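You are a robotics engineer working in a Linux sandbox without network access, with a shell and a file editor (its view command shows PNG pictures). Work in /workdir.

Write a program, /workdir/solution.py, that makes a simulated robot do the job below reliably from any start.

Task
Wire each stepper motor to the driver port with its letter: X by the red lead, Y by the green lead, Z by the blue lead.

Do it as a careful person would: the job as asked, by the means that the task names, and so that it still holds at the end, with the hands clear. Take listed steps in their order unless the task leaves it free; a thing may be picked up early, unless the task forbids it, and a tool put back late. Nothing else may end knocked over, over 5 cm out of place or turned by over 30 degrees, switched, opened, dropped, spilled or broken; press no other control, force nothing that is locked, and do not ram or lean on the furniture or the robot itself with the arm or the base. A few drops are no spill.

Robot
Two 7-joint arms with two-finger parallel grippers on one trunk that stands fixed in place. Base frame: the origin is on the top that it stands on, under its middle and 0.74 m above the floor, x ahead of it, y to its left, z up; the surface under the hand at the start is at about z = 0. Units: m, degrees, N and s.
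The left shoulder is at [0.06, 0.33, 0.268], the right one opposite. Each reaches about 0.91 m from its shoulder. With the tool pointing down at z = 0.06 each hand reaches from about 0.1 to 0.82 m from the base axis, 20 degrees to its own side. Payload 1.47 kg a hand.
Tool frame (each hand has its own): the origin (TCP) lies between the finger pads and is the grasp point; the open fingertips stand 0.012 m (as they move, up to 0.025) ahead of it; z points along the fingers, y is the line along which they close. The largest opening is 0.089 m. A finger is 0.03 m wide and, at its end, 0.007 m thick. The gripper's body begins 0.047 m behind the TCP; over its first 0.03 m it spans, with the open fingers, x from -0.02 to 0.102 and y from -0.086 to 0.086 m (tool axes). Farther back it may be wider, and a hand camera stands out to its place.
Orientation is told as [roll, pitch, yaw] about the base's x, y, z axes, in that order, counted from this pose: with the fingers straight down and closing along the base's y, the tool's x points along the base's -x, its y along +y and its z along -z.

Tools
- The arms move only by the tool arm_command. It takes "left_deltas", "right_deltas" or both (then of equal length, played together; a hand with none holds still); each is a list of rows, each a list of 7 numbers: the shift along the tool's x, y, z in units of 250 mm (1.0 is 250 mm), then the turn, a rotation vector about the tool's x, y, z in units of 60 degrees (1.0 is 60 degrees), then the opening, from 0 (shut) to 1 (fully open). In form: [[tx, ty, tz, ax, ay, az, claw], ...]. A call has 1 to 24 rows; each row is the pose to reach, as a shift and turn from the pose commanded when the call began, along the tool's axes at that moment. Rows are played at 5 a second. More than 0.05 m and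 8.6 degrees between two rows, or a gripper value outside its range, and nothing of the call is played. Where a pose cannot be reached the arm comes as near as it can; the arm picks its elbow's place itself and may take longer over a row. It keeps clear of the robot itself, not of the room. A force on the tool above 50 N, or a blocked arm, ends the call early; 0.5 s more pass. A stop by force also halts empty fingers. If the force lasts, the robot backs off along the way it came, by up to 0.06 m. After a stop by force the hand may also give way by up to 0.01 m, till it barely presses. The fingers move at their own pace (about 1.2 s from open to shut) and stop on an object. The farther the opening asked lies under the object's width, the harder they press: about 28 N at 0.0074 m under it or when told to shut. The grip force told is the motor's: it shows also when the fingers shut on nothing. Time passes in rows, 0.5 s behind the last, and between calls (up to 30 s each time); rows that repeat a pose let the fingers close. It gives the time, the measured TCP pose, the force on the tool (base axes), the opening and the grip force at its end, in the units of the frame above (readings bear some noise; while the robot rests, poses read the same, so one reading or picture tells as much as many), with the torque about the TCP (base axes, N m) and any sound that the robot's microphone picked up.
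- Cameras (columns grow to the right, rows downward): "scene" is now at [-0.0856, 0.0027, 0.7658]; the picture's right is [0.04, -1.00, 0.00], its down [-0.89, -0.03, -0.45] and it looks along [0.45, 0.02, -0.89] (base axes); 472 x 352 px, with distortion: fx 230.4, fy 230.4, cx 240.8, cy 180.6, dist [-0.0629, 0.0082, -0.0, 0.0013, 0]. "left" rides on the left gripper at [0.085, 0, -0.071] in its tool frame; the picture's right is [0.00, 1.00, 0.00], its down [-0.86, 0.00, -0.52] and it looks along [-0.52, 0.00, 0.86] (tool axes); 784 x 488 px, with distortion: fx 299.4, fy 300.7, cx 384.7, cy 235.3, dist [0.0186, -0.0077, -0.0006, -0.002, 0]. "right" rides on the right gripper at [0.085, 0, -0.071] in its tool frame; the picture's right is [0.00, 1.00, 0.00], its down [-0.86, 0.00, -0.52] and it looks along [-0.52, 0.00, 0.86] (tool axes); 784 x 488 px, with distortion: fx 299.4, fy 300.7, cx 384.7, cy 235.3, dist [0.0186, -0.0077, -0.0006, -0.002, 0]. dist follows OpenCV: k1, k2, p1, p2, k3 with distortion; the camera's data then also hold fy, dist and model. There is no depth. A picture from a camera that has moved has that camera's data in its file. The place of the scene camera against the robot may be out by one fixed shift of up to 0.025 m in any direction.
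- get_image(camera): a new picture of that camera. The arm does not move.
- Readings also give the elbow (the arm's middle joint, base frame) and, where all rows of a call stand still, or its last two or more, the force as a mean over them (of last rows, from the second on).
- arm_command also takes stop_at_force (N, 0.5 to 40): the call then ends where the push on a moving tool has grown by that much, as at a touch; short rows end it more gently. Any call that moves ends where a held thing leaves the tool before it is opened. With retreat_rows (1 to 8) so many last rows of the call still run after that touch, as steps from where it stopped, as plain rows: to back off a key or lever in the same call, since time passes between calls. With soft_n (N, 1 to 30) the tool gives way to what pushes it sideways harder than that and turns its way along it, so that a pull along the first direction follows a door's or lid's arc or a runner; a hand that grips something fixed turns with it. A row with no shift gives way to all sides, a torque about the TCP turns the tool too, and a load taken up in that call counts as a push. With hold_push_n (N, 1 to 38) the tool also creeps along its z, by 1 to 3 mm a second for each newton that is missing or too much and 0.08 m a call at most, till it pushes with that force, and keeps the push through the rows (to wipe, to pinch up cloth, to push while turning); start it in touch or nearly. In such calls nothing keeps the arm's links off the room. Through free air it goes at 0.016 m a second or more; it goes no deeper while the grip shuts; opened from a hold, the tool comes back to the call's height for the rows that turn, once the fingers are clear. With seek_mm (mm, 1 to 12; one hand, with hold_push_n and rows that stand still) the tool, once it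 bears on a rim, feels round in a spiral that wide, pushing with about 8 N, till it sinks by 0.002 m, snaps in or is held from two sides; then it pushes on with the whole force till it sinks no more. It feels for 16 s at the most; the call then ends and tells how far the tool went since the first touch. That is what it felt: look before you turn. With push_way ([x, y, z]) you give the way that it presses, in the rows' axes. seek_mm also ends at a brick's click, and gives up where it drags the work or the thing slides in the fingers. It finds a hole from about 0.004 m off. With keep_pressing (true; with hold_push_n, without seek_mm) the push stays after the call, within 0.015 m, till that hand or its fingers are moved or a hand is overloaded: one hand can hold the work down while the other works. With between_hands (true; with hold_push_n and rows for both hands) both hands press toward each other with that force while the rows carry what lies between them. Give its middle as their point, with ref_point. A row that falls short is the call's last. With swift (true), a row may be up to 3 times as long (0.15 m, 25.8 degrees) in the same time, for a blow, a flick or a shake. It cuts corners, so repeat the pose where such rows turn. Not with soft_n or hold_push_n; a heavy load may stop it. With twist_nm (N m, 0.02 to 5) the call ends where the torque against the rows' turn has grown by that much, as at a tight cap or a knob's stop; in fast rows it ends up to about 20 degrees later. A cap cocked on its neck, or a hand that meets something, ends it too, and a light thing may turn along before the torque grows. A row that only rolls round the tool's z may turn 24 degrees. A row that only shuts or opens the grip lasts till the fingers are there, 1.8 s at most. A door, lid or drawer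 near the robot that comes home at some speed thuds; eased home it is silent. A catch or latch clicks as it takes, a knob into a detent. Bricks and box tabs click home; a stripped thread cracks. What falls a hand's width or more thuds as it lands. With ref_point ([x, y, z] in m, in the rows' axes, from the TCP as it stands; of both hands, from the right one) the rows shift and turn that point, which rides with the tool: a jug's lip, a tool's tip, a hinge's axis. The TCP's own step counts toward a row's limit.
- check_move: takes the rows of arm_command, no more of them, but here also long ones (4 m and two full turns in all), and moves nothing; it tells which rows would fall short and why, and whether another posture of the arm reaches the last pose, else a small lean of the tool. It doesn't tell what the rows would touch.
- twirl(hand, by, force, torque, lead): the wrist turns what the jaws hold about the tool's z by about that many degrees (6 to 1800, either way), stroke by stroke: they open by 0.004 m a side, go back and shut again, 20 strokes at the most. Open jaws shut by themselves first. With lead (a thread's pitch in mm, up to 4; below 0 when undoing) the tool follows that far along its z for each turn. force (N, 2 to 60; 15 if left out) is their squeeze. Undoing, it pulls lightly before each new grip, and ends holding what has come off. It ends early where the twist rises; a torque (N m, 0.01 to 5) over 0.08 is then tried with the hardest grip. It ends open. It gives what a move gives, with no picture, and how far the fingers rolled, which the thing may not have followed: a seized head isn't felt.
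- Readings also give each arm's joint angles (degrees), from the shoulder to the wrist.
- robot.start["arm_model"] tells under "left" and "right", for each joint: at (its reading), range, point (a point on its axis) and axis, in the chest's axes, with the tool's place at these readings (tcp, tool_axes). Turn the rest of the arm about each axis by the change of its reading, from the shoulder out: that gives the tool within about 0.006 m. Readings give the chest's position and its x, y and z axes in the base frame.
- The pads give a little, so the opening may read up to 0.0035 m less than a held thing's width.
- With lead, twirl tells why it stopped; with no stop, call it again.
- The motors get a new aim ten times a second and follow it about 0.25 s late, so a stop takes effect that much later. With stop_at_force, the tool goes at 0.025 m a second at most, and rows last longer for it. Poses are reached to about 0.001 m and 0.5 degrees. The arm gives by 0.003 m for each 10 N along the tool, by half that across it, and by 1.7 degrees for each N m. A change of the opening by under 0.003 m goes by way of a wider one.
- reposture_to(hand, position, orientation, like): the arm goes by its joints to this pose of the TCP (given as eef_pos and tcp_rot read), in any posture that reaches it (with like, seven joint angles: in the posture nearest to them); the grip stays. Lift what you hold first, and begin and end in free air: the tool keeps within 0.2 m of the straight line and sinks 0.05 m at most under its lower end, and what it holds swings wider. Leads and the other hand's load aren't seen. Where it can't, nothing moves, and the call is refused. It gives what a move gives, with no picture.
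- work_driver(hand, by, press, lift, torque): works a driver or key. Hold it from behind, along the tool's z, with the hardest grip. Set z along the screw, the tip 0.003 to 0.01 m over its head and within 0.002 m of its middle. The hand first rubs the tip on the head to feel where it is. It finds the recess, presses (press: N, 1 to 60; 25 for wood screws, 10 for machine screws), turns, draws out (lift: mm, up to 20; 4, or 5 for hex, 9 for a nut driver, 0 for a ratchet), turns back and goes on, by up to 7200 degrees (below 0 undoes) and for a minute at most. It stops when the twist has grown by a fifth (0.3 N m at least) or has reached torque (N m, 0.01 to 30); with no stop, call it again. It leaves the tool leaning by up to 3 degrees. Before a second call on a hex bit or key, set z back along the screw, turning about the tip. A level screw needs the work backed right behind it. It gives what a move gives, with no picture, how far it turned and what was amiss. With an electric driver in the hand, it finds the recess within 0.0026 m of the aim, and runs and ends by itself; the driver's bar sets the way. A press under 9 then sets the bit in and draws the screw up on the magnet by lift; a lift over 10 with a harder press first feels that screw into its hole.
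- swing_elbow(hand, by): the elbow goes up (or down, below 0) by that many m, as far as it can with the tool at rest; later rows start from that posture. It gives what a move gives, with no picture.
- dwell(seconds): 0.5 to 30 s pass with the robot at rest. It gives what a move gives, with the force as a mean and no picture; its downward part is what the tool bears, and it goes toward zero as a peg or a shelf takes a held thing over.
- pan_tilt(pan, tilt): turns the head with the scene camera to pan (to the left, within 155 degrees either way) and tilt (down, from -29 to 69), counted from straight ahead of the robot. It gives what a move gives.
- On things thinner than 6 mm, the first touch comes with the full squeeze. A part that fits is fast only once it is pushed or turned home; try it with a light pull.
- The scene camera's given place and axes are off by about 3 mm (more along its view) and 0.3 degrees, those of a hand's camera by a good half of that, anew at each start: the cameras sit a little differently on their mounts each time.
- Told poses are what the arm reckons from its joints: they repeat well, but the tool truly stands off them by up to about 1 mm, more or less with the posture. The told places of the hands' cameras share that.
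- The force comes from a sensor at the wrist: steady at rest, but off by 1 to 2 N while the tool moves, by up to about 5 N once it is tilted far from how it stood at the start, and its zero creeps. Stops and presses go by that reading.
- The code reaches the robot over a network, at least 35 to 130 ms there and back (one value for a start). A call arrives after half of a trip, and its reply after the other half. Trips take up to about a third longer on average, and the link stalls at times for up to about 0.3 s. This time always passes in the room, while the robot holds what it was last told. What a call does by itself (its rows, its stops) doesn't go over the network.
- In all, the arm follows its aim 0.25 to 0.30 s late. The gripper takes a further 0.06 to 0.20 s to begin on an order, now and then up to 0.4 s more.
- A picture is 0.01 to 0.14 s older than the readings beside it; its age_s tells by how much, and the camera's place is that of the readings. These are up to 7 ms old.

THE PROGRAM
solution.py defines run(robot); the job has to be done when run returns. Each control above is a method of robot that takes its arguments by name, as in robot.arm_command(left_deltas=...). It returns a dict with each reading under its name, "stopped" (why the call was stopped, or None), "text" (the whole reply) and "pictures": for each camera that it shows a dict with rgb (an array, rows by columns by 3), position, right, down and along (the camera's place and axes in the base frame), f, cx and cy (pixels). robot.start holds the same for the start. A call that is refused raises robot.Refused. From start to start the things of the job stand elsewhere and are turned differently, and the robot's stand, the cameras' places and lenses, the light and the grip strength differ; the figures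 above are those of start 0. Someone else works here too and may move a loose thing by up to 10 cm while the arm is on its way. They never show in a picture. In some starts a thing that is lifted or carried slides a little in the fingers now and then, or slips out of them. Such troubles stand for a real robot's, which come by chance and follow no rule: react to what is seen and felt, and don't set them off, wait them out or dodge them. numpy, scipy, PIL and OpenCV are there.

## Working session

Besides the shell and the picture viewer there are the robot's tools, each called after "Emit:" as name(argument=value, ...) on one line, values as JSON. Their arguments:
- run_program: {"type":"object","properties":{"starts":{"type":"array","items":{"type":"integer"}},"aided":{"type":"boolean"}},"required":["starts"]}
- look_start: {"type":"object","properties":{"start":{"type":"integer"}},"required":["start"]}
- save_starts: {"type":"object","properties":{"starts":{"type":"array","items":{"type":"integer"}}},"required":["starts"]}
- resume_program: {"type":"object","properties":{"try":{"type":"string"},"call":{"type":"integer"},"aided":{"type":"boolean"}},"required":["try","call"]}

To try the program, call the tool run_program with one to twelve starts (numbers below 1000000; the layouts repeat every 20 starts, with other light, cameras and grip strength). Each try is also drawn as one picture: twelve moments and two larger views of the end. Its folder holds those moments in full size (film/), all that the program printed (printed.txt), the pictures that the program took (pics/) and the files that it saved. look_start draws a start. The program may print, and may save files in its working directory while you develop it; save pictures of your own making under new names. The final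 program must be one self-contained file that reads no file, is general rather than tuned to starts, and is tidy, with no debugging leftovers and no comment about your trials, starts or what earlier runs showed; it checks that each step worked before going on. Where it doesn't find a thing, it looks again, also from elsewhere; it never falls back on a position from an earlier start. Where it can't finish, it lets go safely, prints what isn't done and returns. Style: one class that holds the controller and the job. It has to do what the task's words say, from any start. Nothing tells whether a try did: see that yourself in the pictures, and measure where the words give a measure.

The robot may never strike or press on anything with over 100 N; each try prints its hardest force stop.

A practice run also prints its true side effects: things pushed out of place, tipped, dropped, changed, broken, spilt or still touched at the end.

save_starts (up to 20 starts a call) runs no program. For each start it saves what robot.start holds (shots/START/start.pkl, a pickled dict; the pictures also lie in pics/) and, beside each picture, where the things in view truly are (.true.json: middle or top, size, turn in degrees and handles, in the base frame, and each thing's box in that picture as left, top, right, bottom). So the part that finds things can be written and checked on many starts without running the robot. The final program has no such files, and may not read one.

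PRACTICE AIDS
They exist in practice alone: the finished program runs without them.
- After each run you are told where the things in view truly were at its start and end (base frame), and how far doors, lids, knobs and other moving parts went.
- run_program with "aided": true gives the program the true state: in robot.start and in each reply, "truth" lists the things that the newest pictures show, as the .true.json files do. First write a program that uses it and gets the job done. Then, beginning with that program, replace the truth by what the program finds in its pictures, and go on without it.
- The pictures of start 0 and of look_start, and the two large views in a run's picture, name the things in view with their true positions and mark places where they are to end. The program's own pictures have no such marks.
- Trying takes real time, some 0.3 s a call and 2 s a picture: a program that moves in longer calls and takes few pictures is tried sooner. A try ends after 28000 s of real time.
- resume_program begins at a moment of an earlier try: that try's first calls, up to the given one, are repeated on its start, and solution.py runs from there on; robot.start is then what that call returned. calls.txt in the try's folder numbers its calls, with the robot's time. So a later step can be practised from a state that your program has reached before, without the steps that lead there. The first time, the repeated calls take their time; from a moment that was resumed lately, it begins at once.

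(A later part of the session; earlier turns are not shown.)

View /workdir/runs/026_start119/film.png

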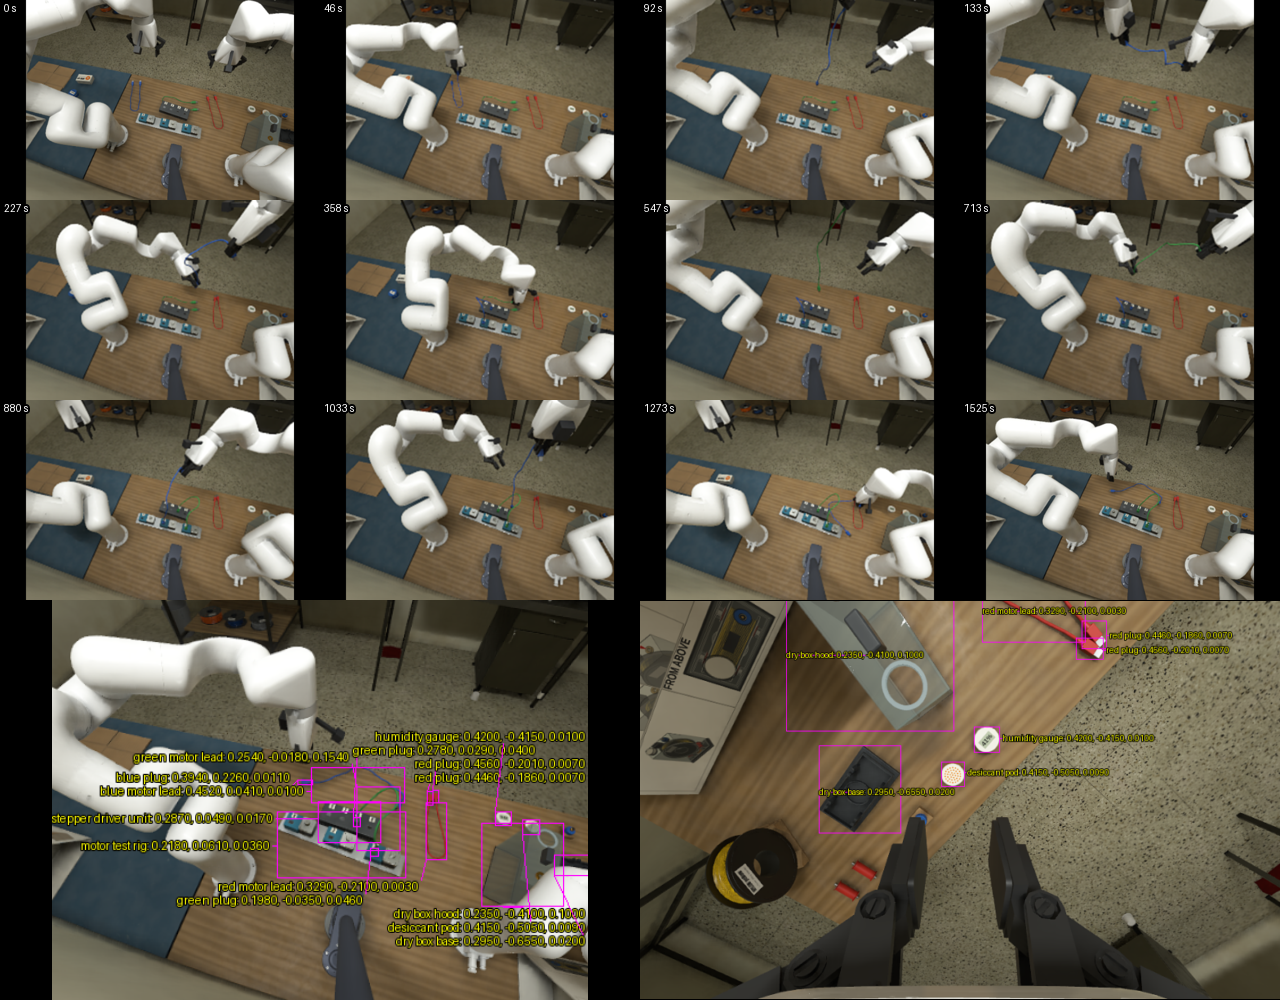

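```bash
cd /workdir; wc -l dev/vision.py dev/arm.py dev/job.py dev/debug.py; cat dev/build.sh; cat dev/vision.py
```

```text
  334 dev/vision.py
   78 dev/arm.py
  641 dev/job.py
  132 dev/debug.py
 1185 total
cd /workdir
if [ "$1" = final ]; then cat dev/vision.py dev/arm.py dev/job.py > solution.py; else cat dev/vision.py dev/arm.py dev/job.py dev/debug.py > solution.py; fi
python3 -m py_compile solution.py
import contextlib
import itertools
import math
from types import SimpleNamespace

import cv2
import numpy as np
from scipy.ndimage import map_coordinates
from scipy.optimize import least_squares
from scipy.spatial.transform import Rotation

UP = np.array([0.0, 0.0, 1.0])
DOWNWARD = np.diag([-1.0, 1.0, -1.0])


def unit(v):
    return v / np.linalg.norm(v, axis=-1, keepdims=True)


def turn(vector):
    return cv2.Rodrigues(np.asarray(vector, float))[0]


def tool_axes(yaw, pitch=0.0, roll=0.0):
    return Rotation.from_euler("xyz", [roll, pitch, yaw], degrees=True).as_matrix() @ DOWNWARD


def make_view(picture, shift=0.0):
    u, _, vt = np.linalg.svd(np.array([picture["right"], picture["down"], picture["along"]]).T)
    lens = np.array([[picture["f"], 0, picture["cx"]], [0, picture.get("fy", picture["f"]), picture["cy"]], [0, 0, 1]])
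    rgb = np.asarray(picture["rgb"], np.float32)
    return SimpleNamespace(rgb=rgb, grey=rgb.mean(axis=2), at=np.array(picture["position"]) + shift, axes=u @ vt,
                           lens=lens, dist=np.array(picture.get("dist", [0.0] * 5), float), masks={})


def project(view, points):
    local = (np.asarray(points, float) - view.at) @ view.axes
    depth = np.maximum(local[..., 2], 1e-3)
    x, y = np.clip(local[..., 0] / depth, -1.8, 1.8), np.clip(local[..., 1] / depth, -1.3, 1.3)
    k1, k2, p1, p2, k3 = view.dist
    r2 = x * x + y * y
    gain = 1 + r2 * (k1 + r2 * (k2 + r2 * k3))
    u = x * gain + 2 * p1 * x * y + p2 * (r2 + 2 * x * x)
    v = y * gain + p1 * (r2 + 2 * y * y) + 2 * p2 * x * y
    return np.stack([view.lens[0, 0] * u + view.lens[0, 2], view.lens[1, 1] * v + view.lens[1, 2]], axis=-1)


def sample(image, pixels, outside=0.0):
    return map_coordinates(image, [pixels[..., 1], pixels[..., 0]], order=1, cval=outside)


STROKES = {
    "X": [[(-5.3, -2.2), (5.3, 2.2)], [(-5.3, 2.2), (5.3, -2.2)]],
    "Y": [[(-5.3, -2.2), (1.0, 0.0), (-5.3, 2.2)], [(1.0, 0.0), (5.3, 0.0)]],
    "Z": [[(-5.3, -1.8), (-5.3, 1.9), (5.3, -1.9), (5.3, 1.9)]],
    "E": [[(-5.3, 1.8), (-5.3, -1.6), (5.3, -1.6), (5.3, 1.8)], [(0.0, -1.6), (0.0, 1.2)]],
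}
BOXES = {
    "motor": SimpleNamespace(letters="XYZ", pitch=0.126, top=0.0385, label=0.0153, setback=0.023),
    "driver": SimpleNamespace(letters="XYZE", pitch=0.042, top=0.0345, label=0.0165, setback=0.0294),
}


def level(yaw):
    """The level unit vectors ahead and to the left for a yaw in degrees."""
    c, s = np.cos(np.radians(yaw)), np.sin(np.radians(yaw))
    return np.array([c, s, 0.0]), np.array([-s, c, 0.0])


def top_view(view, centre, yaw, half, cell):
    """The picture redrawn on the level plane through centre, and the place of each of its cells."""
    ahead, left = level(yaw)
    rows, columns = (np.arange(-round(h / cell), round(h / cell) + 1) * cell for h in half)
    places = centre + rows[:, None, None] * ahead + columns[None, :, None] * left
    pixels = project(view, places).astype(np.float32)
    return cv2.remap(view.rgb, pixels[..., 0], pixels[..., 1], cv2.INTER_LINEAR), places


def label_pattern(letter, size, cell, yaw=0.0):
    """A light square with a dark letter on a dark ground, as a top view shows it."""
    fine, count = 8, 2 * round(0.0105 / cell) + 1
    canvas = np.zeros((count * fine, count * fine), np.uint8)
    spin = turn([0, 0, np.radians(yaw)])[:2, :2]

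    def pixels(points):
        return np.int32(np.round((np.array(points) @ spin.T * size / 16.5 / cell * fine + (count * fine - 1) / 2)[:, ::-1]))

    cv2.fillPoly(canvas, [pixels([(-8.25, -8.25), (-8.25, 8.25), (8.25, 8.25), (8.25, -8.25)])], 255)
    cv2.polylines(canvas, [pixels(s) for s in STROKES[letter]], False, 0, round(0.13 * size / cell * fine))
    small = cv2.resize(canvas.astype(np.float32), (count, count), interpolation=cv2.INTER_AREA)
    return cv2.GaussianBlur(small, (0, 0), 0.0005 / cell)


def likeness(image, pattern):
    return np.pad(cv2.matchTemplate(image, pattern, cv2.TM_CCOEFF_NORMED), [(size // 2,) * 2 for size in pattern.shape])


def find_label(view, box, place, yaw, reach=0.005):
    """The label within reach of place: its middle, how well it matches, and how like each letter it is."""
    cell = 0.0005
    image, places = top_view(view, place, yaw, (reach + 0.011,) * 2, cell)
    red = np.ascontiguousarray(image[..., 0])
    patterns = {letter: label_pattern(letter, box.label, cell) for letter in box.letters}
    score = np.max([likeness(red, pattern) for pattern in patterns.values()], axis=0)
    i, j = np.unravel_index(np.argmax(score), score.shape)
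    if score[i, j] <= 0:
        return SimpleNamespace(place=place, score=0.0, letters=dict.fromkeys(box.letters, 0.0))
    shift = [(c - a) / (2 * (2 * b - a - c) + 1e-9) for a, b, c in (score[i - 1:i + 2, j], score[i, j - 1:j + 2])]
    letters = {letter: float(likeness(red, pattern[8:-8, 11:-11])[i - 1:i + 2, j - 1:j + 2].max())
               for letter, pattern in patterns.items()}
    return SimpleNamespace(place=places[i, j] + cell * np.dot(shift, level(yaw)), score=float(score[i, j]), letters=letters)


def find_row(view, box):
    """The row of labels on the rig or on the driver: its yaw and the place of each letter, or None."""
    cell, count = 0.001, len(box.letters)
    image, places = top_view(view, np.array([0.27, 0.06, box.top]), 0.0, (0.21, 0.33), cell)
    red = image[..., 0] + np.random.default_rng(0).normal(0, 1, image.shape[:2]).astype(np.float32)
    slots = (np.arange(count) - (count - 1) / 2) * box.pitch
    best = (0.0,)
    for coarse in range(-27, 28, 9):
        score = np.max([likeness(red, label_pattern(c, box.label, cell, coarse)) for c in box.letters], axis=0)
        score = cv2.dilate(np.maximum(score, 0) ** 2, np.ones((3, 3)))
        for yaw in np.arange(coarse - 4.0, coarse + 5.0):
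            steps = np.round(slots[:, None] * level(yaw)[1][:2] / cell).astype(int)
            total = sum(np.roll(score, -step, axis=(0, 1)) for step in steps)
            if total.max() > best[0]:
                best = (total.max(), yaw, places[np.unravel_index(np.argmax(total), total.shape)])
    if len(best) == 1:
        return None
    _, yaw, middle = best
    labels = [find_label(view, box, middle + slot * level(yaw)[1], yaw) for slot in slots]
    scores = np.array([label.score for label in labels])
    readings = sorted((sum(label.letters[c] for label, c in zip(labels, order)), order)
                      for order in itertools.permutations(box.letters))
    if np.sum(scores > 0.72) < count - 1 or readings[-1][0] - readings[-2][0] < 0.04:
        return None
    along, middle = np.polyfit(slots, [label.place for label in labels], 1, w=np.maximum(scores - 0.65, 1e-3))
    if abs(np.linalg.norm(along) - 1) > 0.03:
        return None
    return SimpleNamespace(yaw=np.degrees(np.arctan2(-along[0], along[1])), middle=middle, score=scores.mean(),
                           labels={c: middle + slot * along for c, slot in zip(readings[-1][1], slots)})


def finger_outline(gap):
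    """Points on the outline of the open fingers in the tool frame, and beside each a point just outside."""
    edges = [((0.015, 0.0032, 0.011), (0.015, 0.006, 0.011), (0, 0, 1)),
             ((0.011, 0.0, 0.0109), (-0.009, 0.0, 0.0109), (0, -1, 1)),
             ((-0.0144, 0.0, 0.008), (-0.0144, 0.0, -0.008), (-1, -1, 0)),
             ((0.015, 0.0077, 0.0105), (0.015, 0.0077, 0.001), (1, 1, 0))]
    ends = np.array([[a, b] for a, b, _ in edges]) + [0, gap / 2, 0]
    outward = np.array([o for *_, o in edges], float)
    return np.concatenate([ends, ends * [1, -1, 1]]), np.concatenate([outward, outward * [1, -1, 1]])


def camera_shift(picture, place, axes, gap):
    """How far the hand's camera truly sits off its told place, in tool axes, judged by the open fingers."""
    view = make_view(picture)
    image = cv2.GaussianBlur(view.grey, (0, 0), 0.6)
    ends, outward = finger_outline(gap)
    points = np.linspace(ends[:, 0], ends[:, 1], 8, axis=1)

    def pixels(local, shift):
        return project(view, place + (local - shift) @ axes.T)

    tangent = unit(pixels(ends[:, 1], 0) - pixels(ends[:, 0], 0))
    normal = tangent[:, ::-1] * [1, -1]
    normal *= np.sign(np.sum(normal * (pixels(ends[:, 0] + 1e-3 * outward, 0) - pixels(ends[:, 0], 0)), axis=1))[:, None]
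    shift = np.zeros(3)
    for reach in (14.0, 5.0, 2.5):
        steps = np.arange(-reach - 1, reach + 1.01, 0.1)
        start = pixels(points, shift)
        profile = sample(image, start[:, :, None] + steps[:, None] * normal[:, None, None]).mean(axis=1)
        rise = profile[:, 20:] - profile[:, :-20]
        if reach > 3:
            rise /= profile[:, :-20] + 20
        offset = steps[10:-10][np.argmax(rise, axis=1)]

        def misfit(trial):
            return np.einsum("epi,ei->e", pixels(points, trial) - start, normal) / 8 - offset

        fit = least_squares(misfit, shift, loss="soft_l1", f_scale=0.5, x_scale=1e-3)
        shift = fit.x
    return shift, fit.fun


def block(back, front, wide, high):
    return np.array(list(itertools.product((back, front), (-wide / 2, wide / 2), (-high / 2, high / 2))))


def sleeve(*rings):
    around = np.linspace(0, 2 * np.pi, 8, endpoint=False)
    return np.array([[at, radius * np.cos(a), radius * np.sin(a)] for at, radius in rings for a in around])


# A plug's frame lies in the front face of its body: x toward the metal tip, y across its wide side.
BODY = block(-0.023, 0.0, 0.0146, 0.0126)
TIP = block(0.0, 0.0135, 0.012, 0.008)
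RELIEF = sleeve((-0.023, 0.0056), (-0.034, 0.0031))
CORD = sleeve((-0.034, 0.0025), (-0.046, 0.0025))


def plug_axes(way, facing):
    """The axes of a plug that points along way and turns its broad face toward facing."""
    across = unit(np.cross(facing, way))
    return np.column_stack([way, across, np.cross(way, across)])


def colour_mask(view, colour):
    """For each pixel, from 0 to 1, how surely it shows the lead of that colour."""
    if colour not in view.masks:
        red, green, blue = cv2.GaussianBlur(view.rgb, (0, 0), 0.6).transpose(2, 0, 1)
        excess = {"red": 0.45 * np.minimum(red - 2 * green + blue, red - blue),
                  "green": green - np.maximum(red, blue),
                  "blue": blue - green - 0.5 * np.abs(green - red)}[colour]
        view.masks[colour] = np.clip((excess / (red + green + blue + 12) - 0.025) / 0.035, 0, 1)
    return view.masks[colour]


def outline_distance(corners, pixels):
    """The signed distance of pixels from the convex outline of the corners, below 0 inside."""
    hull = corners[cv2.convexHull(corners.astype(np.float32), returnPoints=False)[:, 0]]
    normals = unit(np.roll(hull, -1, axis=0) - hull + 1e-9)[:, ::-1] * [1, -1]
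    return np.max(normals @ pixels.T - np.sum(normals * hull, axis=1)[:, None], axis=0)


def plug_distance(view, place, axes, pixels):
    body, relief, cord, tip = (outline_distance(project(view, place + part @ axes.T), pixels)
                               for part in (BODY, RELIEF, CORD, TIP))
    if (view.at - place) @ axes[:, 0] > 0:
        body = np.maximum(body, -tip)
    return np.min([body, relief, cord], axis=0)


def fit_plug(views, colour, place, axes, margin=7):
    """Shifts and turns a plug till its outline matches the colour in all views."""
    windows = []
    for view in views:
        corners = project(view, place + np.vstack([BODY, RELIEF[:8]]) @ axes.T)
        region = np.zeros(view.grey.shape, np.uint8)
        cv2.fillConvexPoly(region, cv2.convexHull(np.int32(corners)), 1)
        rows, columns = np.nonzero(cv2.dilate(region, np.ones((2 * margin + 1,) * 2, np.uint8)))
        windows.append((view, np.column_stack([columns, rows]).astype(float), colour_mask(view, colour)[rows, columns]))
    middle = place - 0.0115 * axes[:, 0]

    def pose(change):
        turned = axes @ turn(change[3:6] / 10)
        return middle + change[:3] / 1000 + 0.0115 * turned[:, 0], turned

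    def misfit(change, blur):
        swell, offsets = change[6], change[7:].reshape(-1, 2)
        return np.concatenate([np.clip(0.5 - (plug_distance(view, *pose(change), pixels + offset) - swell) / blur, 0, 1) - seen
                               for (view, pixels, seen), offset in zip(windows, offsets)]
                              + [0.01 * change[:6], [3 * swell], 1.5 * offsets.ravel()])

    change = np.full(7 + 2 * len(views), 0.1)
    for blur in (4.0, 2.0):
        fit = least_squares(misfit, change, args=(blur,), method="lm", max_nfev=12 * len(change), ftol=1e-3)
        change = fit.x
    place, axes = pose(change)
    return SimpleNamespace(place=place, axes=axes, misfit=2 * fit.cost / (1 + sum(seen.sum() for *_, seen in windows)))


def held_plug_shift(view, colour, place, axes):
    """How far a held plug's back face shows beyond its expected place, toward the fingertips; None if it doesn't show."""
    steps = np.arange(-0.02, 0.016, 0.0001)
    lines = [[(-0.023, side, -0.0056 - step) for step in steps] for side in (-0.0055, 0.0055)]
    seen = sample(colour_mask(view, colour), project(view, place + np.array(lines) @ axes.T)).min(axis=0) > 0.35
    edge = np.convolve(seen, np.repeat([-1 / 60, 0, 1 / 60], [60, 1, 60]), "same")
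    return steps[np.argmax(edge)] if edge.max() > 0.7 else None


def thick_spots(views, colour, low, high):
    """Places between the corners low and high at which the lead is as thick as a plug in all views."""
    depths = [cv2.distanceTransform(np.uint8(colour_mask(v, colour) > 0.5), cv2.DIST_L2, 5) for v in views]
    first = views[0]
    rows, columns = np.nonzero((depths[0] >= 2.5) & (depths[0] >= cv2.dilate(depths[0], np.ones((3, 3))) - 0.5))
    if not len(rows):
        return []
    pixels = np.column_stack([columns, rows]).astype(float)[::1 + len(rows) // 1500]
    flat = cv2.undistortPoints(pixels[:, None], first.lens, first.dist)[:, 0]
    rays = np.column_stack([flat, np.ones(len(flat))]) @ first.axes.T
    points = (first.at + rays[:, None] * np.arange(0.08, 0.6, 0.002)[:, None]).reshape(-1, 3)
    points = points[np.all((points > low) & (points < high), axis=1)]
    radii = np.array([sample(d, project(v, points)) * ((points - v.at) @ v.axes[:, 2]) / v.lens[0, 0]
                      for v, d in zip(views, depths)])
    radius = np.where(radii.max(axis=0) < 0.014, radii.min(axis=0), 0)
    spots = []
    while len(spots) < 5 and radius.max(initial=0) > 0.0046:
        near = np.linalg.norm(points - points[np.argmax(radius)], axis=1) < 0.022
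        spots.append(points[near & (radius > 0.85 * radius.max())].mean(axis=0))
        radius[near] = 0
    return spots


def find_plugs(views, colour, low, high, limit=0.12):
    """The poses of the plugs of that colour between the corners low and high, the best match first."""
    ways = unit(np.random.default_rng(0).normal(size=(1500, 3)))
    steps = np.array([-22, -18, -10, -7, 7, 10, 14, 18, 22, 26, 30]) / 1000
    plugs = []
    for spot in thick_spots(views, colour, low, high):
        points = spot - ways[:, None] * steps[:, None]
        seen = np.mean([sample(colour_mask(v, colour), project(v, points)) for v in views], axis=0)
        score = seen @ np.where(steps < -0.015, -1.0, 1.0)
        guesses = []
        for _ in range(3):
            near = ways @ ways[np.argmax(score)] > 0.6
            way = unit(ways[near & (score > score.max() - 0.15)].mean(axis=0))
            guesses.append(fit_plug(views, colour, spot + 0.0115 * way, plug_axes(way, UP + [0.01, 0, 0])))
            score[near] = -9
            if guesses[-1].misfit < 0.05:
                break
        rough = min(guesses, key=lambda plug: plug.misfit)
        fits = [fit_plug(views, colour, rough.place, rough.axes @ turn([roll, 0, 0]), 4) for roll in np.radians([0, 45, 90, 135])]
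        plugs.append(min(fits, key=lambda plug: plug.misfit))
    plugs.sort(key=lambda plug: plug.misfit)
    return [(plug.place, plug.axes) for i, plug in enumerate(plugs)
            if plug.misfit < limit and all(np.linalg.norm(plug.place - better.place) > 0.026 for better in plugs[:i])]


def free_cord(views, colour, others, low, high):
    """Places at which the cord of that colour lies alone on the desk, each with the way that it runs."""
    def seen(shade, points):
        return np.array([sample(cv2.dilate(colour_mask(v, shade), np.ones((3, 3))), project(v, points)) > 0.5 for v in views])

    points = np.array(list(itertools.product(np.arange(low[0], high[0], 0.003), np.arange(low[1], high[1], 0.003), [0.003])))
    points = points[seen(colour, points).all(axis=0)]
    frames = np.array([level(yaw) for yaw in range(0, 180, 10)])
    along = np.array([(step, 0.0) for step in np.linspace(-0.015, 0.015, 7)]) @ frames
    beside = np.array(list(itertools.product(np.linspace(-0.018, 0.018, 9), (-0.024, -0.02, -0.016, 0.016, 0.02, 0.024)))) @ frames
    straight = seen(colour, points[:, None, None] + along).mean(axis=(0, 3))
    crowded = np.max([seen(shade, points[:, None, None] + beside).all(axis=0).mean(axis=2) for shade in others], axis=0)
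    score = straight - 5 * crowded
    return [(point, frames[np.argmax(row), 0]) for point, row in zip(points, score) if row.max() > 0.85]
```

```bash
cd /workdir; cat dev/arm.py
```

```text
# Degrees by which an elbow is kept outward from its highest place: clear of the cords and of things on the desk.
SWIVEL = 45


def between(start, end, step=0.04, angle=8.0, least=1):
    """Evenly spaced poses on the straight way from one pose to another, without the first."""
    spin = cv2.Rodrigues(start[1].T @ end[1])[0][:, 0]
    count = max(least, math.ceil(np.linalg.norm(end[0] - start[0]) / step), math.ceil(np.degrees(np.linalg.norm(spin)) / angle))
    return [(start[0] + (end[0] - start[0]) * k / count, start[1] @ turn(spin * k / count)) for k in range(1, count + 1)]


def make_arm(model, side, chest, chest_axes):
    return SimpleNamespace(side=side, at=np.array(model["at"]), limits=np.array(model["range"]).T,
                           points=chest + np.array(model["point"]) @ chest_axes, axes=unit(np.array(model["axis"]) @ chest_axes),
                           tcp=chest + np.array(model["tcp"]) @ chest_axes, tool=(np.array(model["tool_axes"]) @ chest_axes).T)


def arm_frames(arm, joints):
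    """The tool's place and axes, and a point and the direction of each joint's axis."""
    spin, shift, points, axes = np.eye(3), np.zeros(3), [], []
    for point, axis, change in zip(arm.points, arm.axes, np.radians(joints - arm.at)):
        points.append(spin @ point + shift)
        axes.append(spin @ axis)
        spin = spin @ turn(axis * change)
        shift = points[-1] - spin @ point
    return spin @ arm.tcp + shift, spin @ arm.tool, np.array(points), np.array(axes)


def elbow_swivel(arm, points):
    """The elbow's angle about the line from shoulder to wrist, and the way in which it moves as that grows."""
    line, elbow = unit(points[5] - points[0]), points[3] - points[0]
    outward = unit(np.cross(UP, line)) * arm.side
    return np.degrees(np.arctan2(elbow @ outward, elbow @ np.cross(line, outward) * arm.side)), np.cross(elbow, line) * arm.side


def solve_arm(arm, pose, joints, swivel=SWIVEL, rounds=8):
    """Joint angles near the given ones that bring the tool to the pose and the elbow to that swivel, or None."""
    for _ in range(rounds):
        place, tool, points, axes = arm_frames(arm, joints)
        angle, swing = elbow_swivel(arm, points)
        error = np.concatenate([pose[0] - place, 0.3 * cv2.Rodrigues(pose[1] @ tool.T)[0][:, 0],
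                                [np.radians(swivel - angle) * np.linalg.norm(swing)]])
        if np.linalg.norm(error) < 0.002:
            return joints
        jacobian = np.vstack([np.cross(axes, place - points).T, 0.3 * axes.T,
                              np.cross(axes, points[3] - points) @ unit(swing) * (np.arange(7) < 3)])
        change = jacobian.T @ np.linalg.solve(jacobian @ jacobian.T + 1e-4 * np.eye(7), error)
        joints = joints + np.degrees(change) * min(1.0, 0.4 / np.abs(change).max())
    return None


def posture(arm, pose, swivel=SWIVEL):
    """The joint angles in which the arm works at that pose, or None."""
    offset = pose[0] - arm.points[0]
    bearing = np.degrees(np.arctan2(offset[1], offset[0])) * arm.axes[0, 2]
    joints = solve_arm(arm, pose, np.array([bearing - 70, 45, 70, 110, 0, 80, 0]), swivel, 40)
    return None if joints is None else (joints + 180) % 360 - 180


def comfort(arm, joints):
    """Degrees to spare before a joint's end, an upright upper arm, a stretched arm or a straight wrist."""
    return min(*(joints - arm.limits[0]), *(arm.limits[1] - joints), abs(joints[1]), joints[3] - 30, joints[5] - 10)


def follow(arm, joints, way):
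    """The least that the arm has to spare as it goes along the way from these joint angles."""
    spare = math.inf
    for pose in [way[0]] + [pose for leg in itertools.pairwise(way) for pose in between(*leg, 0.07, 20.0)]:
        joints = joints if joints is None else solve_arm(arm, pose, joints)
        if joints is None or (spare := min(spare, comfort(arm, joints))) <= 0:
            return 0.0
    return spare


def spare_along(arm, way):
    return follow(arm, posture(arm, way[0]), way)
```

```bash
cd /workdir; sed -n 1,330p dev/job.py
```

```text
HANDS = {"right": -1, "left": 1}
LEADS = {"X": "red", "Y": "green", "Z": "blue"}
DESK = (np.array([0.05, -0.45, -0.005]), np.array([0.58, 0.52, 0.09]))
AJAR, LOOSE = 0.36, 0.29
PATIENCE = 40
# The hands' working poses: x, y of the left hand, y of the right hand, z, yaw toward the hand's own side, pitch.
STATIONS = {"lookout": (0.47, 0.20, -0.10, 0.31, 10, 33), "aside": (0.38, 0.52, -0.45, 0.38, 50, 10),
            "watch": (0.46, 0.08, -0.08, 0.23, 50, 65), "catch": (0.393, -0.025, 0.025, 0.173, 50, 65),
            "wide": (0.40, 0.22, -0.18, 0.42, 65, 40), "pair": (0.42, 0.17, -0.10, 0.25, 45, 50)}
# A plug's pose in the tool frame when it is held ready to go in: the fingers lean to its metal tip and leave that free.
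GRIP = np.array([-0.019, 0.0, 0.0237]), plug_axes(np.array([-0.9063, 0.0, 0.4226]), np.array([-0.4226, 0.0, -0.9063]))
AIR_VIEWS = (0.08, 0.065), (0.08, -0.065), (0.05,)


def other(hand):
    return "left" if hand == "right" else "right"


def placed(x, y, z, yaw, pitch):
    return np.array([x, y, z]), tool_axes(yaw, pitch)


def station(hand, name):
    x, left, right, z, yaw, pitch = STATIONS[name]
    return placed(x, left if hand == "left" else right, z, HANDS[hand] * yaw, pitch)


def shifted(pose, by):
    return pose[0] + by, pose[1]


def backed(pose, by, across=0.0, under=0.0):
    return shifted(pose, pose[1] @ [-under, across, -by])


def compose(pose, local):
    return pose[0] + pose[1] @ local[0], pose[1] @ local[1]


def inverse(pose):
    return -pose[1].T @ pose[0], pose[1].T


def middle_of(plug):
    return plug[0] - 0.0115 * plug[1][:, 0]


def catch_spot(hand):
    return compose(station(hand, "catch"), GRIP)[0]


def hanging(hand, grip, yaw):
    """A pose from which the lead's lower plug hangs where the other hand can catch it."""
    axes = tool_axes(HANDS[hand] * yaw, 45 if grip[1][0, 0] > 0 else 10)
    outward = -axes @ grip[1][:, 0]
    bend = np.arccos(-outward[2])
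    arc = 0.045 * ((1 - np.cos(bend)) * unit(outward * [1, 1, 0]) + (bend - np.sin(bend)) * UP)
    return catch_spot(other(hand)) - (axes @ grip[0] + 0.034 * outward + arc - 0.4 * UP), axes


def holding(hand, grip, root, yaw, rise):
    """The pose in which the cord leaves the held plug at root, turned by yaw toward the other hand and rising so steeply."""
    axes = tool_axes(HANDS[hand] * yaw, rise) @ DOWNWARD
    return compose((root + 0.034 * axes[:, 0], axes), inverse(grip))


def ways_up(hand, grip, end=130):
    """The two ways round by which the wrist can turn to the hanging pose."""
    return [[hanging(hand, grip, yaw), hanging(hand, grip, end)] for yaw in (80, 190)]


def desk_grasp(plug, near):
    """The pose in which to take a plug that lies, with the tool's x the way round that is nearer to near."""
    way = plug[1][:, 0] * np.sign(plug[1][:, 0] @ near)
    place = middle_of(plug)
    return placed(*place[:2], max(place[2], 0.0065) + 0.0215, np.degrees(np.arctan2(-way[1], -way[0])), 0)


def air_grasp(plug):
    """The pose in which to take a hanging plug, and the degrees by which it is tipped to keep off cord and desk."""
    def tipped(angle):
        axes = plug[1] @ turn([0, np.radians(angle), 0])
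        return compose((middle_of(plug) + 0.0115 * axes[:, 0], axes), inverse(GRIP))

    def slope(angle):
        return max(abs(tipped(angle)[1][2, 2] + 0.27) - 0.39, 0)

    angle = min(sorted(range(-75, 76, 5), key=abs), key=slope)
    return tipped(angle), angle


def lattice(low, high, step=0.012):
    return np.array(list(itertools.product(*(np.linspace(a, b, 2 + int((b - a) / step)) for a, b in zip(low, high)))))


HAND_POINTS = np.vstack([lattice((-0.015, -0.023, 0.0), (0.015, 0.023, 0.0252)),
                         lattice((-0.015, -0.04, -0.02), (0.015, 0.04, 0.0)),
                         lattice((-0.022, -0.06, -0.07), (0.022, 0.06, -0.035)),
                         lattice((-0.035, -0.05, -0.14), (0.035, 0.05, -0.08)),
                         lattice((0.075, -0.015, -0.095), (0.105, 0.015, -0.06))])


class Wiring:
    """Takes each lead by both plugs, one in each hand, and seats them in the ports with its letter."""

    def __init__(self, robot):
        self.robot, self.state = robot, robot.start
        chest = np.array(self.state["chest position"]), np.array(self.state["chest axes"])
        self.arms = {hand: make_arm(self.state["arm_model"][hand], side, *chest) for hand, side in HANDS.items()}
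        self.camera_shifts = {hand: camera_shift(self.state["pictures"][hand], *self.pose(hand), self.gap(hand))[0]
                              for hand in HANDS}
        self.openings = dict.fromkeys(HANDS, 1.0)
        self.grips = {}
        self.ready = set()
        self.rows = {}
        self.seated = []
        self.letter = None
        self.setbacks = 0
        self.streak = 0

    # Controller

    def pose(self, hand):
        roll, pitch, yaw = self.state[hand + "_tcp_rot"]
        return np.array(self.state[hand + "_eef_pos"]), tool_axes(yaw, pitch, roll)

    def gap(self, hand):
        return self.state[hand + "_finger_gap"]

    def joints(self, hand):
        return np.array(self.state[hand + "_joint angles"])

    def ways(self, targets, step, angle=8.0):
        """The poses of the hands, step by step, on the straight ways to their targets."""
        count = max(len(between(self.pose(hand), pose, step, angle)) for hand, pose in targets.items())
        ways = [between(self.pose(hand), pose, step, angle, count) for hand, pose in targets.items()]
        return [dict(zip(targets, poses)) for poses in zip(*ways)]

    def deltas(self, rows):
        def row(hand, pose):
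            shift, spin = compose(inverse(self.pose(hand)), pose)
            return [*(shift / 0.25).tolist(), *(Rotation.from_matrix(spin).as_rotvec(degrees=True) / 60).tolist(),
                    self.openings[hand]]

        return {hand + "_deltas": [row(hand, poses[hand]) for poses in rows] for hand in rows[0]}

    def take(self, reply):
        """Takes over the readings of a reply and checks that the plugs are still held or seated."""
        self.state = reply
        self.ready = {hand for hand in self.ready if 0.014 < self.gap(hand) < 0.0165}
        if lost := [hand for hand in self.grips if self.gap(hand) < 0.002]:
            self.grips = {hand: grip for hand, grip in self.grips.items() if hand not in lost}
            raise RuntimeError("a plug slipped out of the fingers")
        if reply.get("heard") == "pop" and self.done(self.letter):
            self.seated.remove((self.letter, self.done(self.letter)[-1]))
            raise RuntimeError("a plug was pulled out of its port")

    def command(self, rows, **options):
        self.take(self.robot.arm_command(**self.deltas(rows), **options))

    def move(self, targets, step=0.035, touch=None):
        """Moves the hands together, each straight to its pose; False if a touch of that force ended the move."""
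        wary = self.streak or any(hand in self.grips or pose[0][2] < 0.16 for hand, pose in targets.items())
        guard = {"stop_at_force": touch or 7} if touch or wary else {}
        for leg in self.ways(targets, min(0.16, 22 * step), 30.0):
            rows = self.ways(leg, step)
            if "every row is in reach" not in self.robot.check_move(**self.deltas(rows))["text"]:
                raise RuntimeError("a pose is out of reach")
            self.command(rows, **guard)
            if self.state["stopped"] and touch:
                return False
            if self.state["stopped"]:
                if len(self.grips) == 2:
                    self.let_go(min(HANDS, key=lambda hand: (hand in self.ready, self.pose(hand)[0][2])), 0.6)
                raise RuntimeError("a move was stopped")
            for hand in targets:
                self.mind_elbow(hand)
        return True

    def swivel(self, hand):
        return elbow_swivel(self.arms[hand], arm_frames(self.arms[hand], self.joints(hand))[2])[0]

    def reposture(self, hand, pose, joints):
        """Goes by the joints to the pose, in about that posture; False if there is no way."""
        angles = Rotation.from_matrix(pose[1] @ DOWNWARD).as_euler("xyz", degrees=True)
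        try:
            self.take(self.robot.reposture_to(hand=hand, position=pose[0].tolist(), orientation=angles.tolist(),
                                              like=joints.tolist()))
        except self.robot.Refused:
            return False
        return True

    def mind_elbow(self, hand):
        """Brings an elbow that has drifted back to its place, while the hand is in free air."""
        arm, pose = self.arms[hand], self.pose(hand)
        if pose[0][2] < 0.07 or abs(self.swivel(hand) - SWIVEL) < 10:
            return
        for swivel in np.arange(self.swivel(hand), 5, 20) + 20:
            joints = solve_arm(arm, pose, self.joints(hand), swivel, 20)
            if joints is None or not self.reposture(hand, pose, joints):
                return
        if (goal := solve_arm(arm, pose, self.joints(hand), rounds=20)) is not None:
            rise = arm_frames(arm, goal)[2][3, 2] - arm_frames(arm, self.joints(hand))[2][3, 2]
            with contextlib.suppress(self.robot.Refused):
                self.take(self.robot.swing_elbow(hand=hand, by=float(rise)))

    def spare(self, hand, way):
        return follow(self.arms[hand], self.joints(hand), [self.pose(hand)] + way)

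    def travel(self, hand, way):
        """Brings the hand to the way's first pose, in a posture that can follow the rest."""
        arm = self.arms[hand]
        if self.joints(hand)[1] < 0 or self.swivel(hand) < 15 or self.spare(hand, way) < min(8, spare_along(arm, way) - 2):
            for swivel in (SWIVEL, SWIVEL - 15, SWIVEL + 15):
                if (joints := posture(arm, way[0], swivel)) is not None and self.reposture(hand, way[0], joints):
                    break
        self.move({hand: way[0]})

    def withdraw(self, hand):
        """Draws a hand that is down among the things back along its fingers."""
        for back in (0.06, 0.0):
            if self.pose(hand)[0][2] < 0.13:
                with contextlib.suppress(RuntimeError, self.robot.Refused):
                    self.move({hand: shifted(backed(self.pose(hand), back), 0.07 * UP)}, 0.02)

    def set_fingers(self, hand, opening):
        self.openings[hand] = opening
        self.command([{hand: self.pose(hand)}] * 2)

    def close_on(self, hand, plug, least=0.009):
        """Shuts the fingers and notes how the plug sits between them."""
        self.set_fingers(hand, 0.0)
        if self.gap(hand) < least:
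            self.open_and_back_off(hand, AJAR)
            raise RuntimeError("the fingers missed the lead")
        place, axes = compose(inverse(self.pose(hand)), plug)
        way = unit(axes[:, 0] * [1, 0, 1])
        self.grips[hand] = middle_of((place, axes)) * [1, 0, 1] + 0.0115 * way, plug_axes(way, -UP)

    def let_go(self, hand, opening):
        self.grips.pop(hand, None)
        self.ready.discard(hand)
        self.set_fingers(hand, opening)

    def open_and_back_off(self, hand, opening):
        self.let_go(hand, opening)
        self.move({hand: backed(self.pose(hand), 0.05)}, 0.015)

    def look(self, hand):
        picture = self.robot.get_image(camera=hand)["pictures"][hand]
        return make_view(picture, self.pose(hand)[1] @ self.camera_shifts[hand])

    def look_round(self, hand, pose, *offsets):
        """Views from beside and behind a pose of the tool."""
        views = []
        for offset in offsets:
            self.move({hand: backed(pose, *offset)}, 0.03)
            views.append(self.look(hand))
        return views

    # Finding things

    def note_rows(self, views):
        """Notes where the rows of ports are now, as far as they show."""
        for kind, box in BOXES.items():
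            rows = [row for view in views if (row := find_row(view, box))
                    and list(row.labels) == list(self.rows.get(kind, row).labels)]
            if rows:
                self.rows[kind] = max(rows, key=lambda row: row.score)

    def vary(self, *choices):
        """Another one of the choices after each setback."""
        return choices[self.setbacks % len(choices)]

    def survey(self):
        """Looks down on the work with both hands, from another place after each setback."""
        for hand, side in HANDS.items():
            offset = self.vary((0, 0, 0), (0.02, 0.11 * side, 0), (-0.05, -0.02 * side, 0.04))
            self.travel(hand, [shifted(station(hand, "lookout"), offset)])
        views = [self.look(hand) for hand in HANDS]
        self.note_rows(views)
        if len(self.rows) < len(BOXES):
            raise RuntimeError("the labels are not in sight")
        if missing := [port for port in self.seated if not self.stands_in(views, *port)]:
            self.seated.remove(missing[0])
            raise RuntimeError("a plug is no longer in its port")
        return views

    def seat(self, letter, kind):
        """The pose of a plug that is home in that port."""
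        row = self.rows[kind]
        ahead = level(row.yaw)[0]
        return row.labels[letter] - BOXES[kind].setback * ahead + 0.002 * UP, plug_axes(-UP, ahead)

    def stands_in(self, views, letter, kind):
        body = self.seat(letter, kind)[0] + np.linspace(0.006, 0.028, 8)[:, None] * UP
        return any(sample(colour_mask(view, LEADS[letter]), project(view, body)).mean() > 0.5 for view in views)

    def done(self, letter):
        return [kind for each, kind in self.seated if each == letter]

    def clearance(self, pose):
        """How far a hand at that pose stays from the rig, the driver and the seated plugs."""
        blocks = [(self.rows["driver"], (-0.0215, 0.0), (0.034, 0.088, 0.034)),
                  (self.rows["motor"], (-0.0143, -0.027), (0.032, 0.19, 0.039))]
        blocks = [(row.middle, row.yaw, offset, half) for row, offset, half in blocks]
        blocks += [(label, self.rows["motor"].yaw, (-0.0143, -0.052), (0.021, 0.021, 0.072))
                   for label in self.rows["motor"].labels.values()]
        blocks += [(self.seat(*port)[0], self.rows[port[1]].yaw, (0.0, 0.0), (0.007, 0.008, 0.072)) for port in self.seated]
        points = pose[0] + HAND_POINTS @ pose[1].T
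        distances = []
        for middle, yaw, offset, half in blocks:
            local = np.column_stack([(points - middle) @ np.transpose(level(yaw)) - offset, points[:, 2]])
            distances.append(np.min(np.max(np.abs(local) - half, axis=1)))
        return min(distances)

    def nearest_plug(self, views, place, reach, limit=0.12):
        """The pose of the lead's plug that is nearest to place, from all views or else from any two of them."""
        for some in [views, *itertools.combinations(views[::-1], 2)]:
            if plugs := find_plugs(some, LEADS[self.letter], place - reach, place + reach, limit):
                return min(plugs, key=lambda plug: np.linalg.norm(plug[0] - place))
        raise RuntimeError(f"the {LEADS[self.letter]} plug is not where it was expected")

    # Taking a lead

    def reach_for(self, plugs):
        """Brings the hand that suits best over the one of these that it can best take."""
        options = []
```

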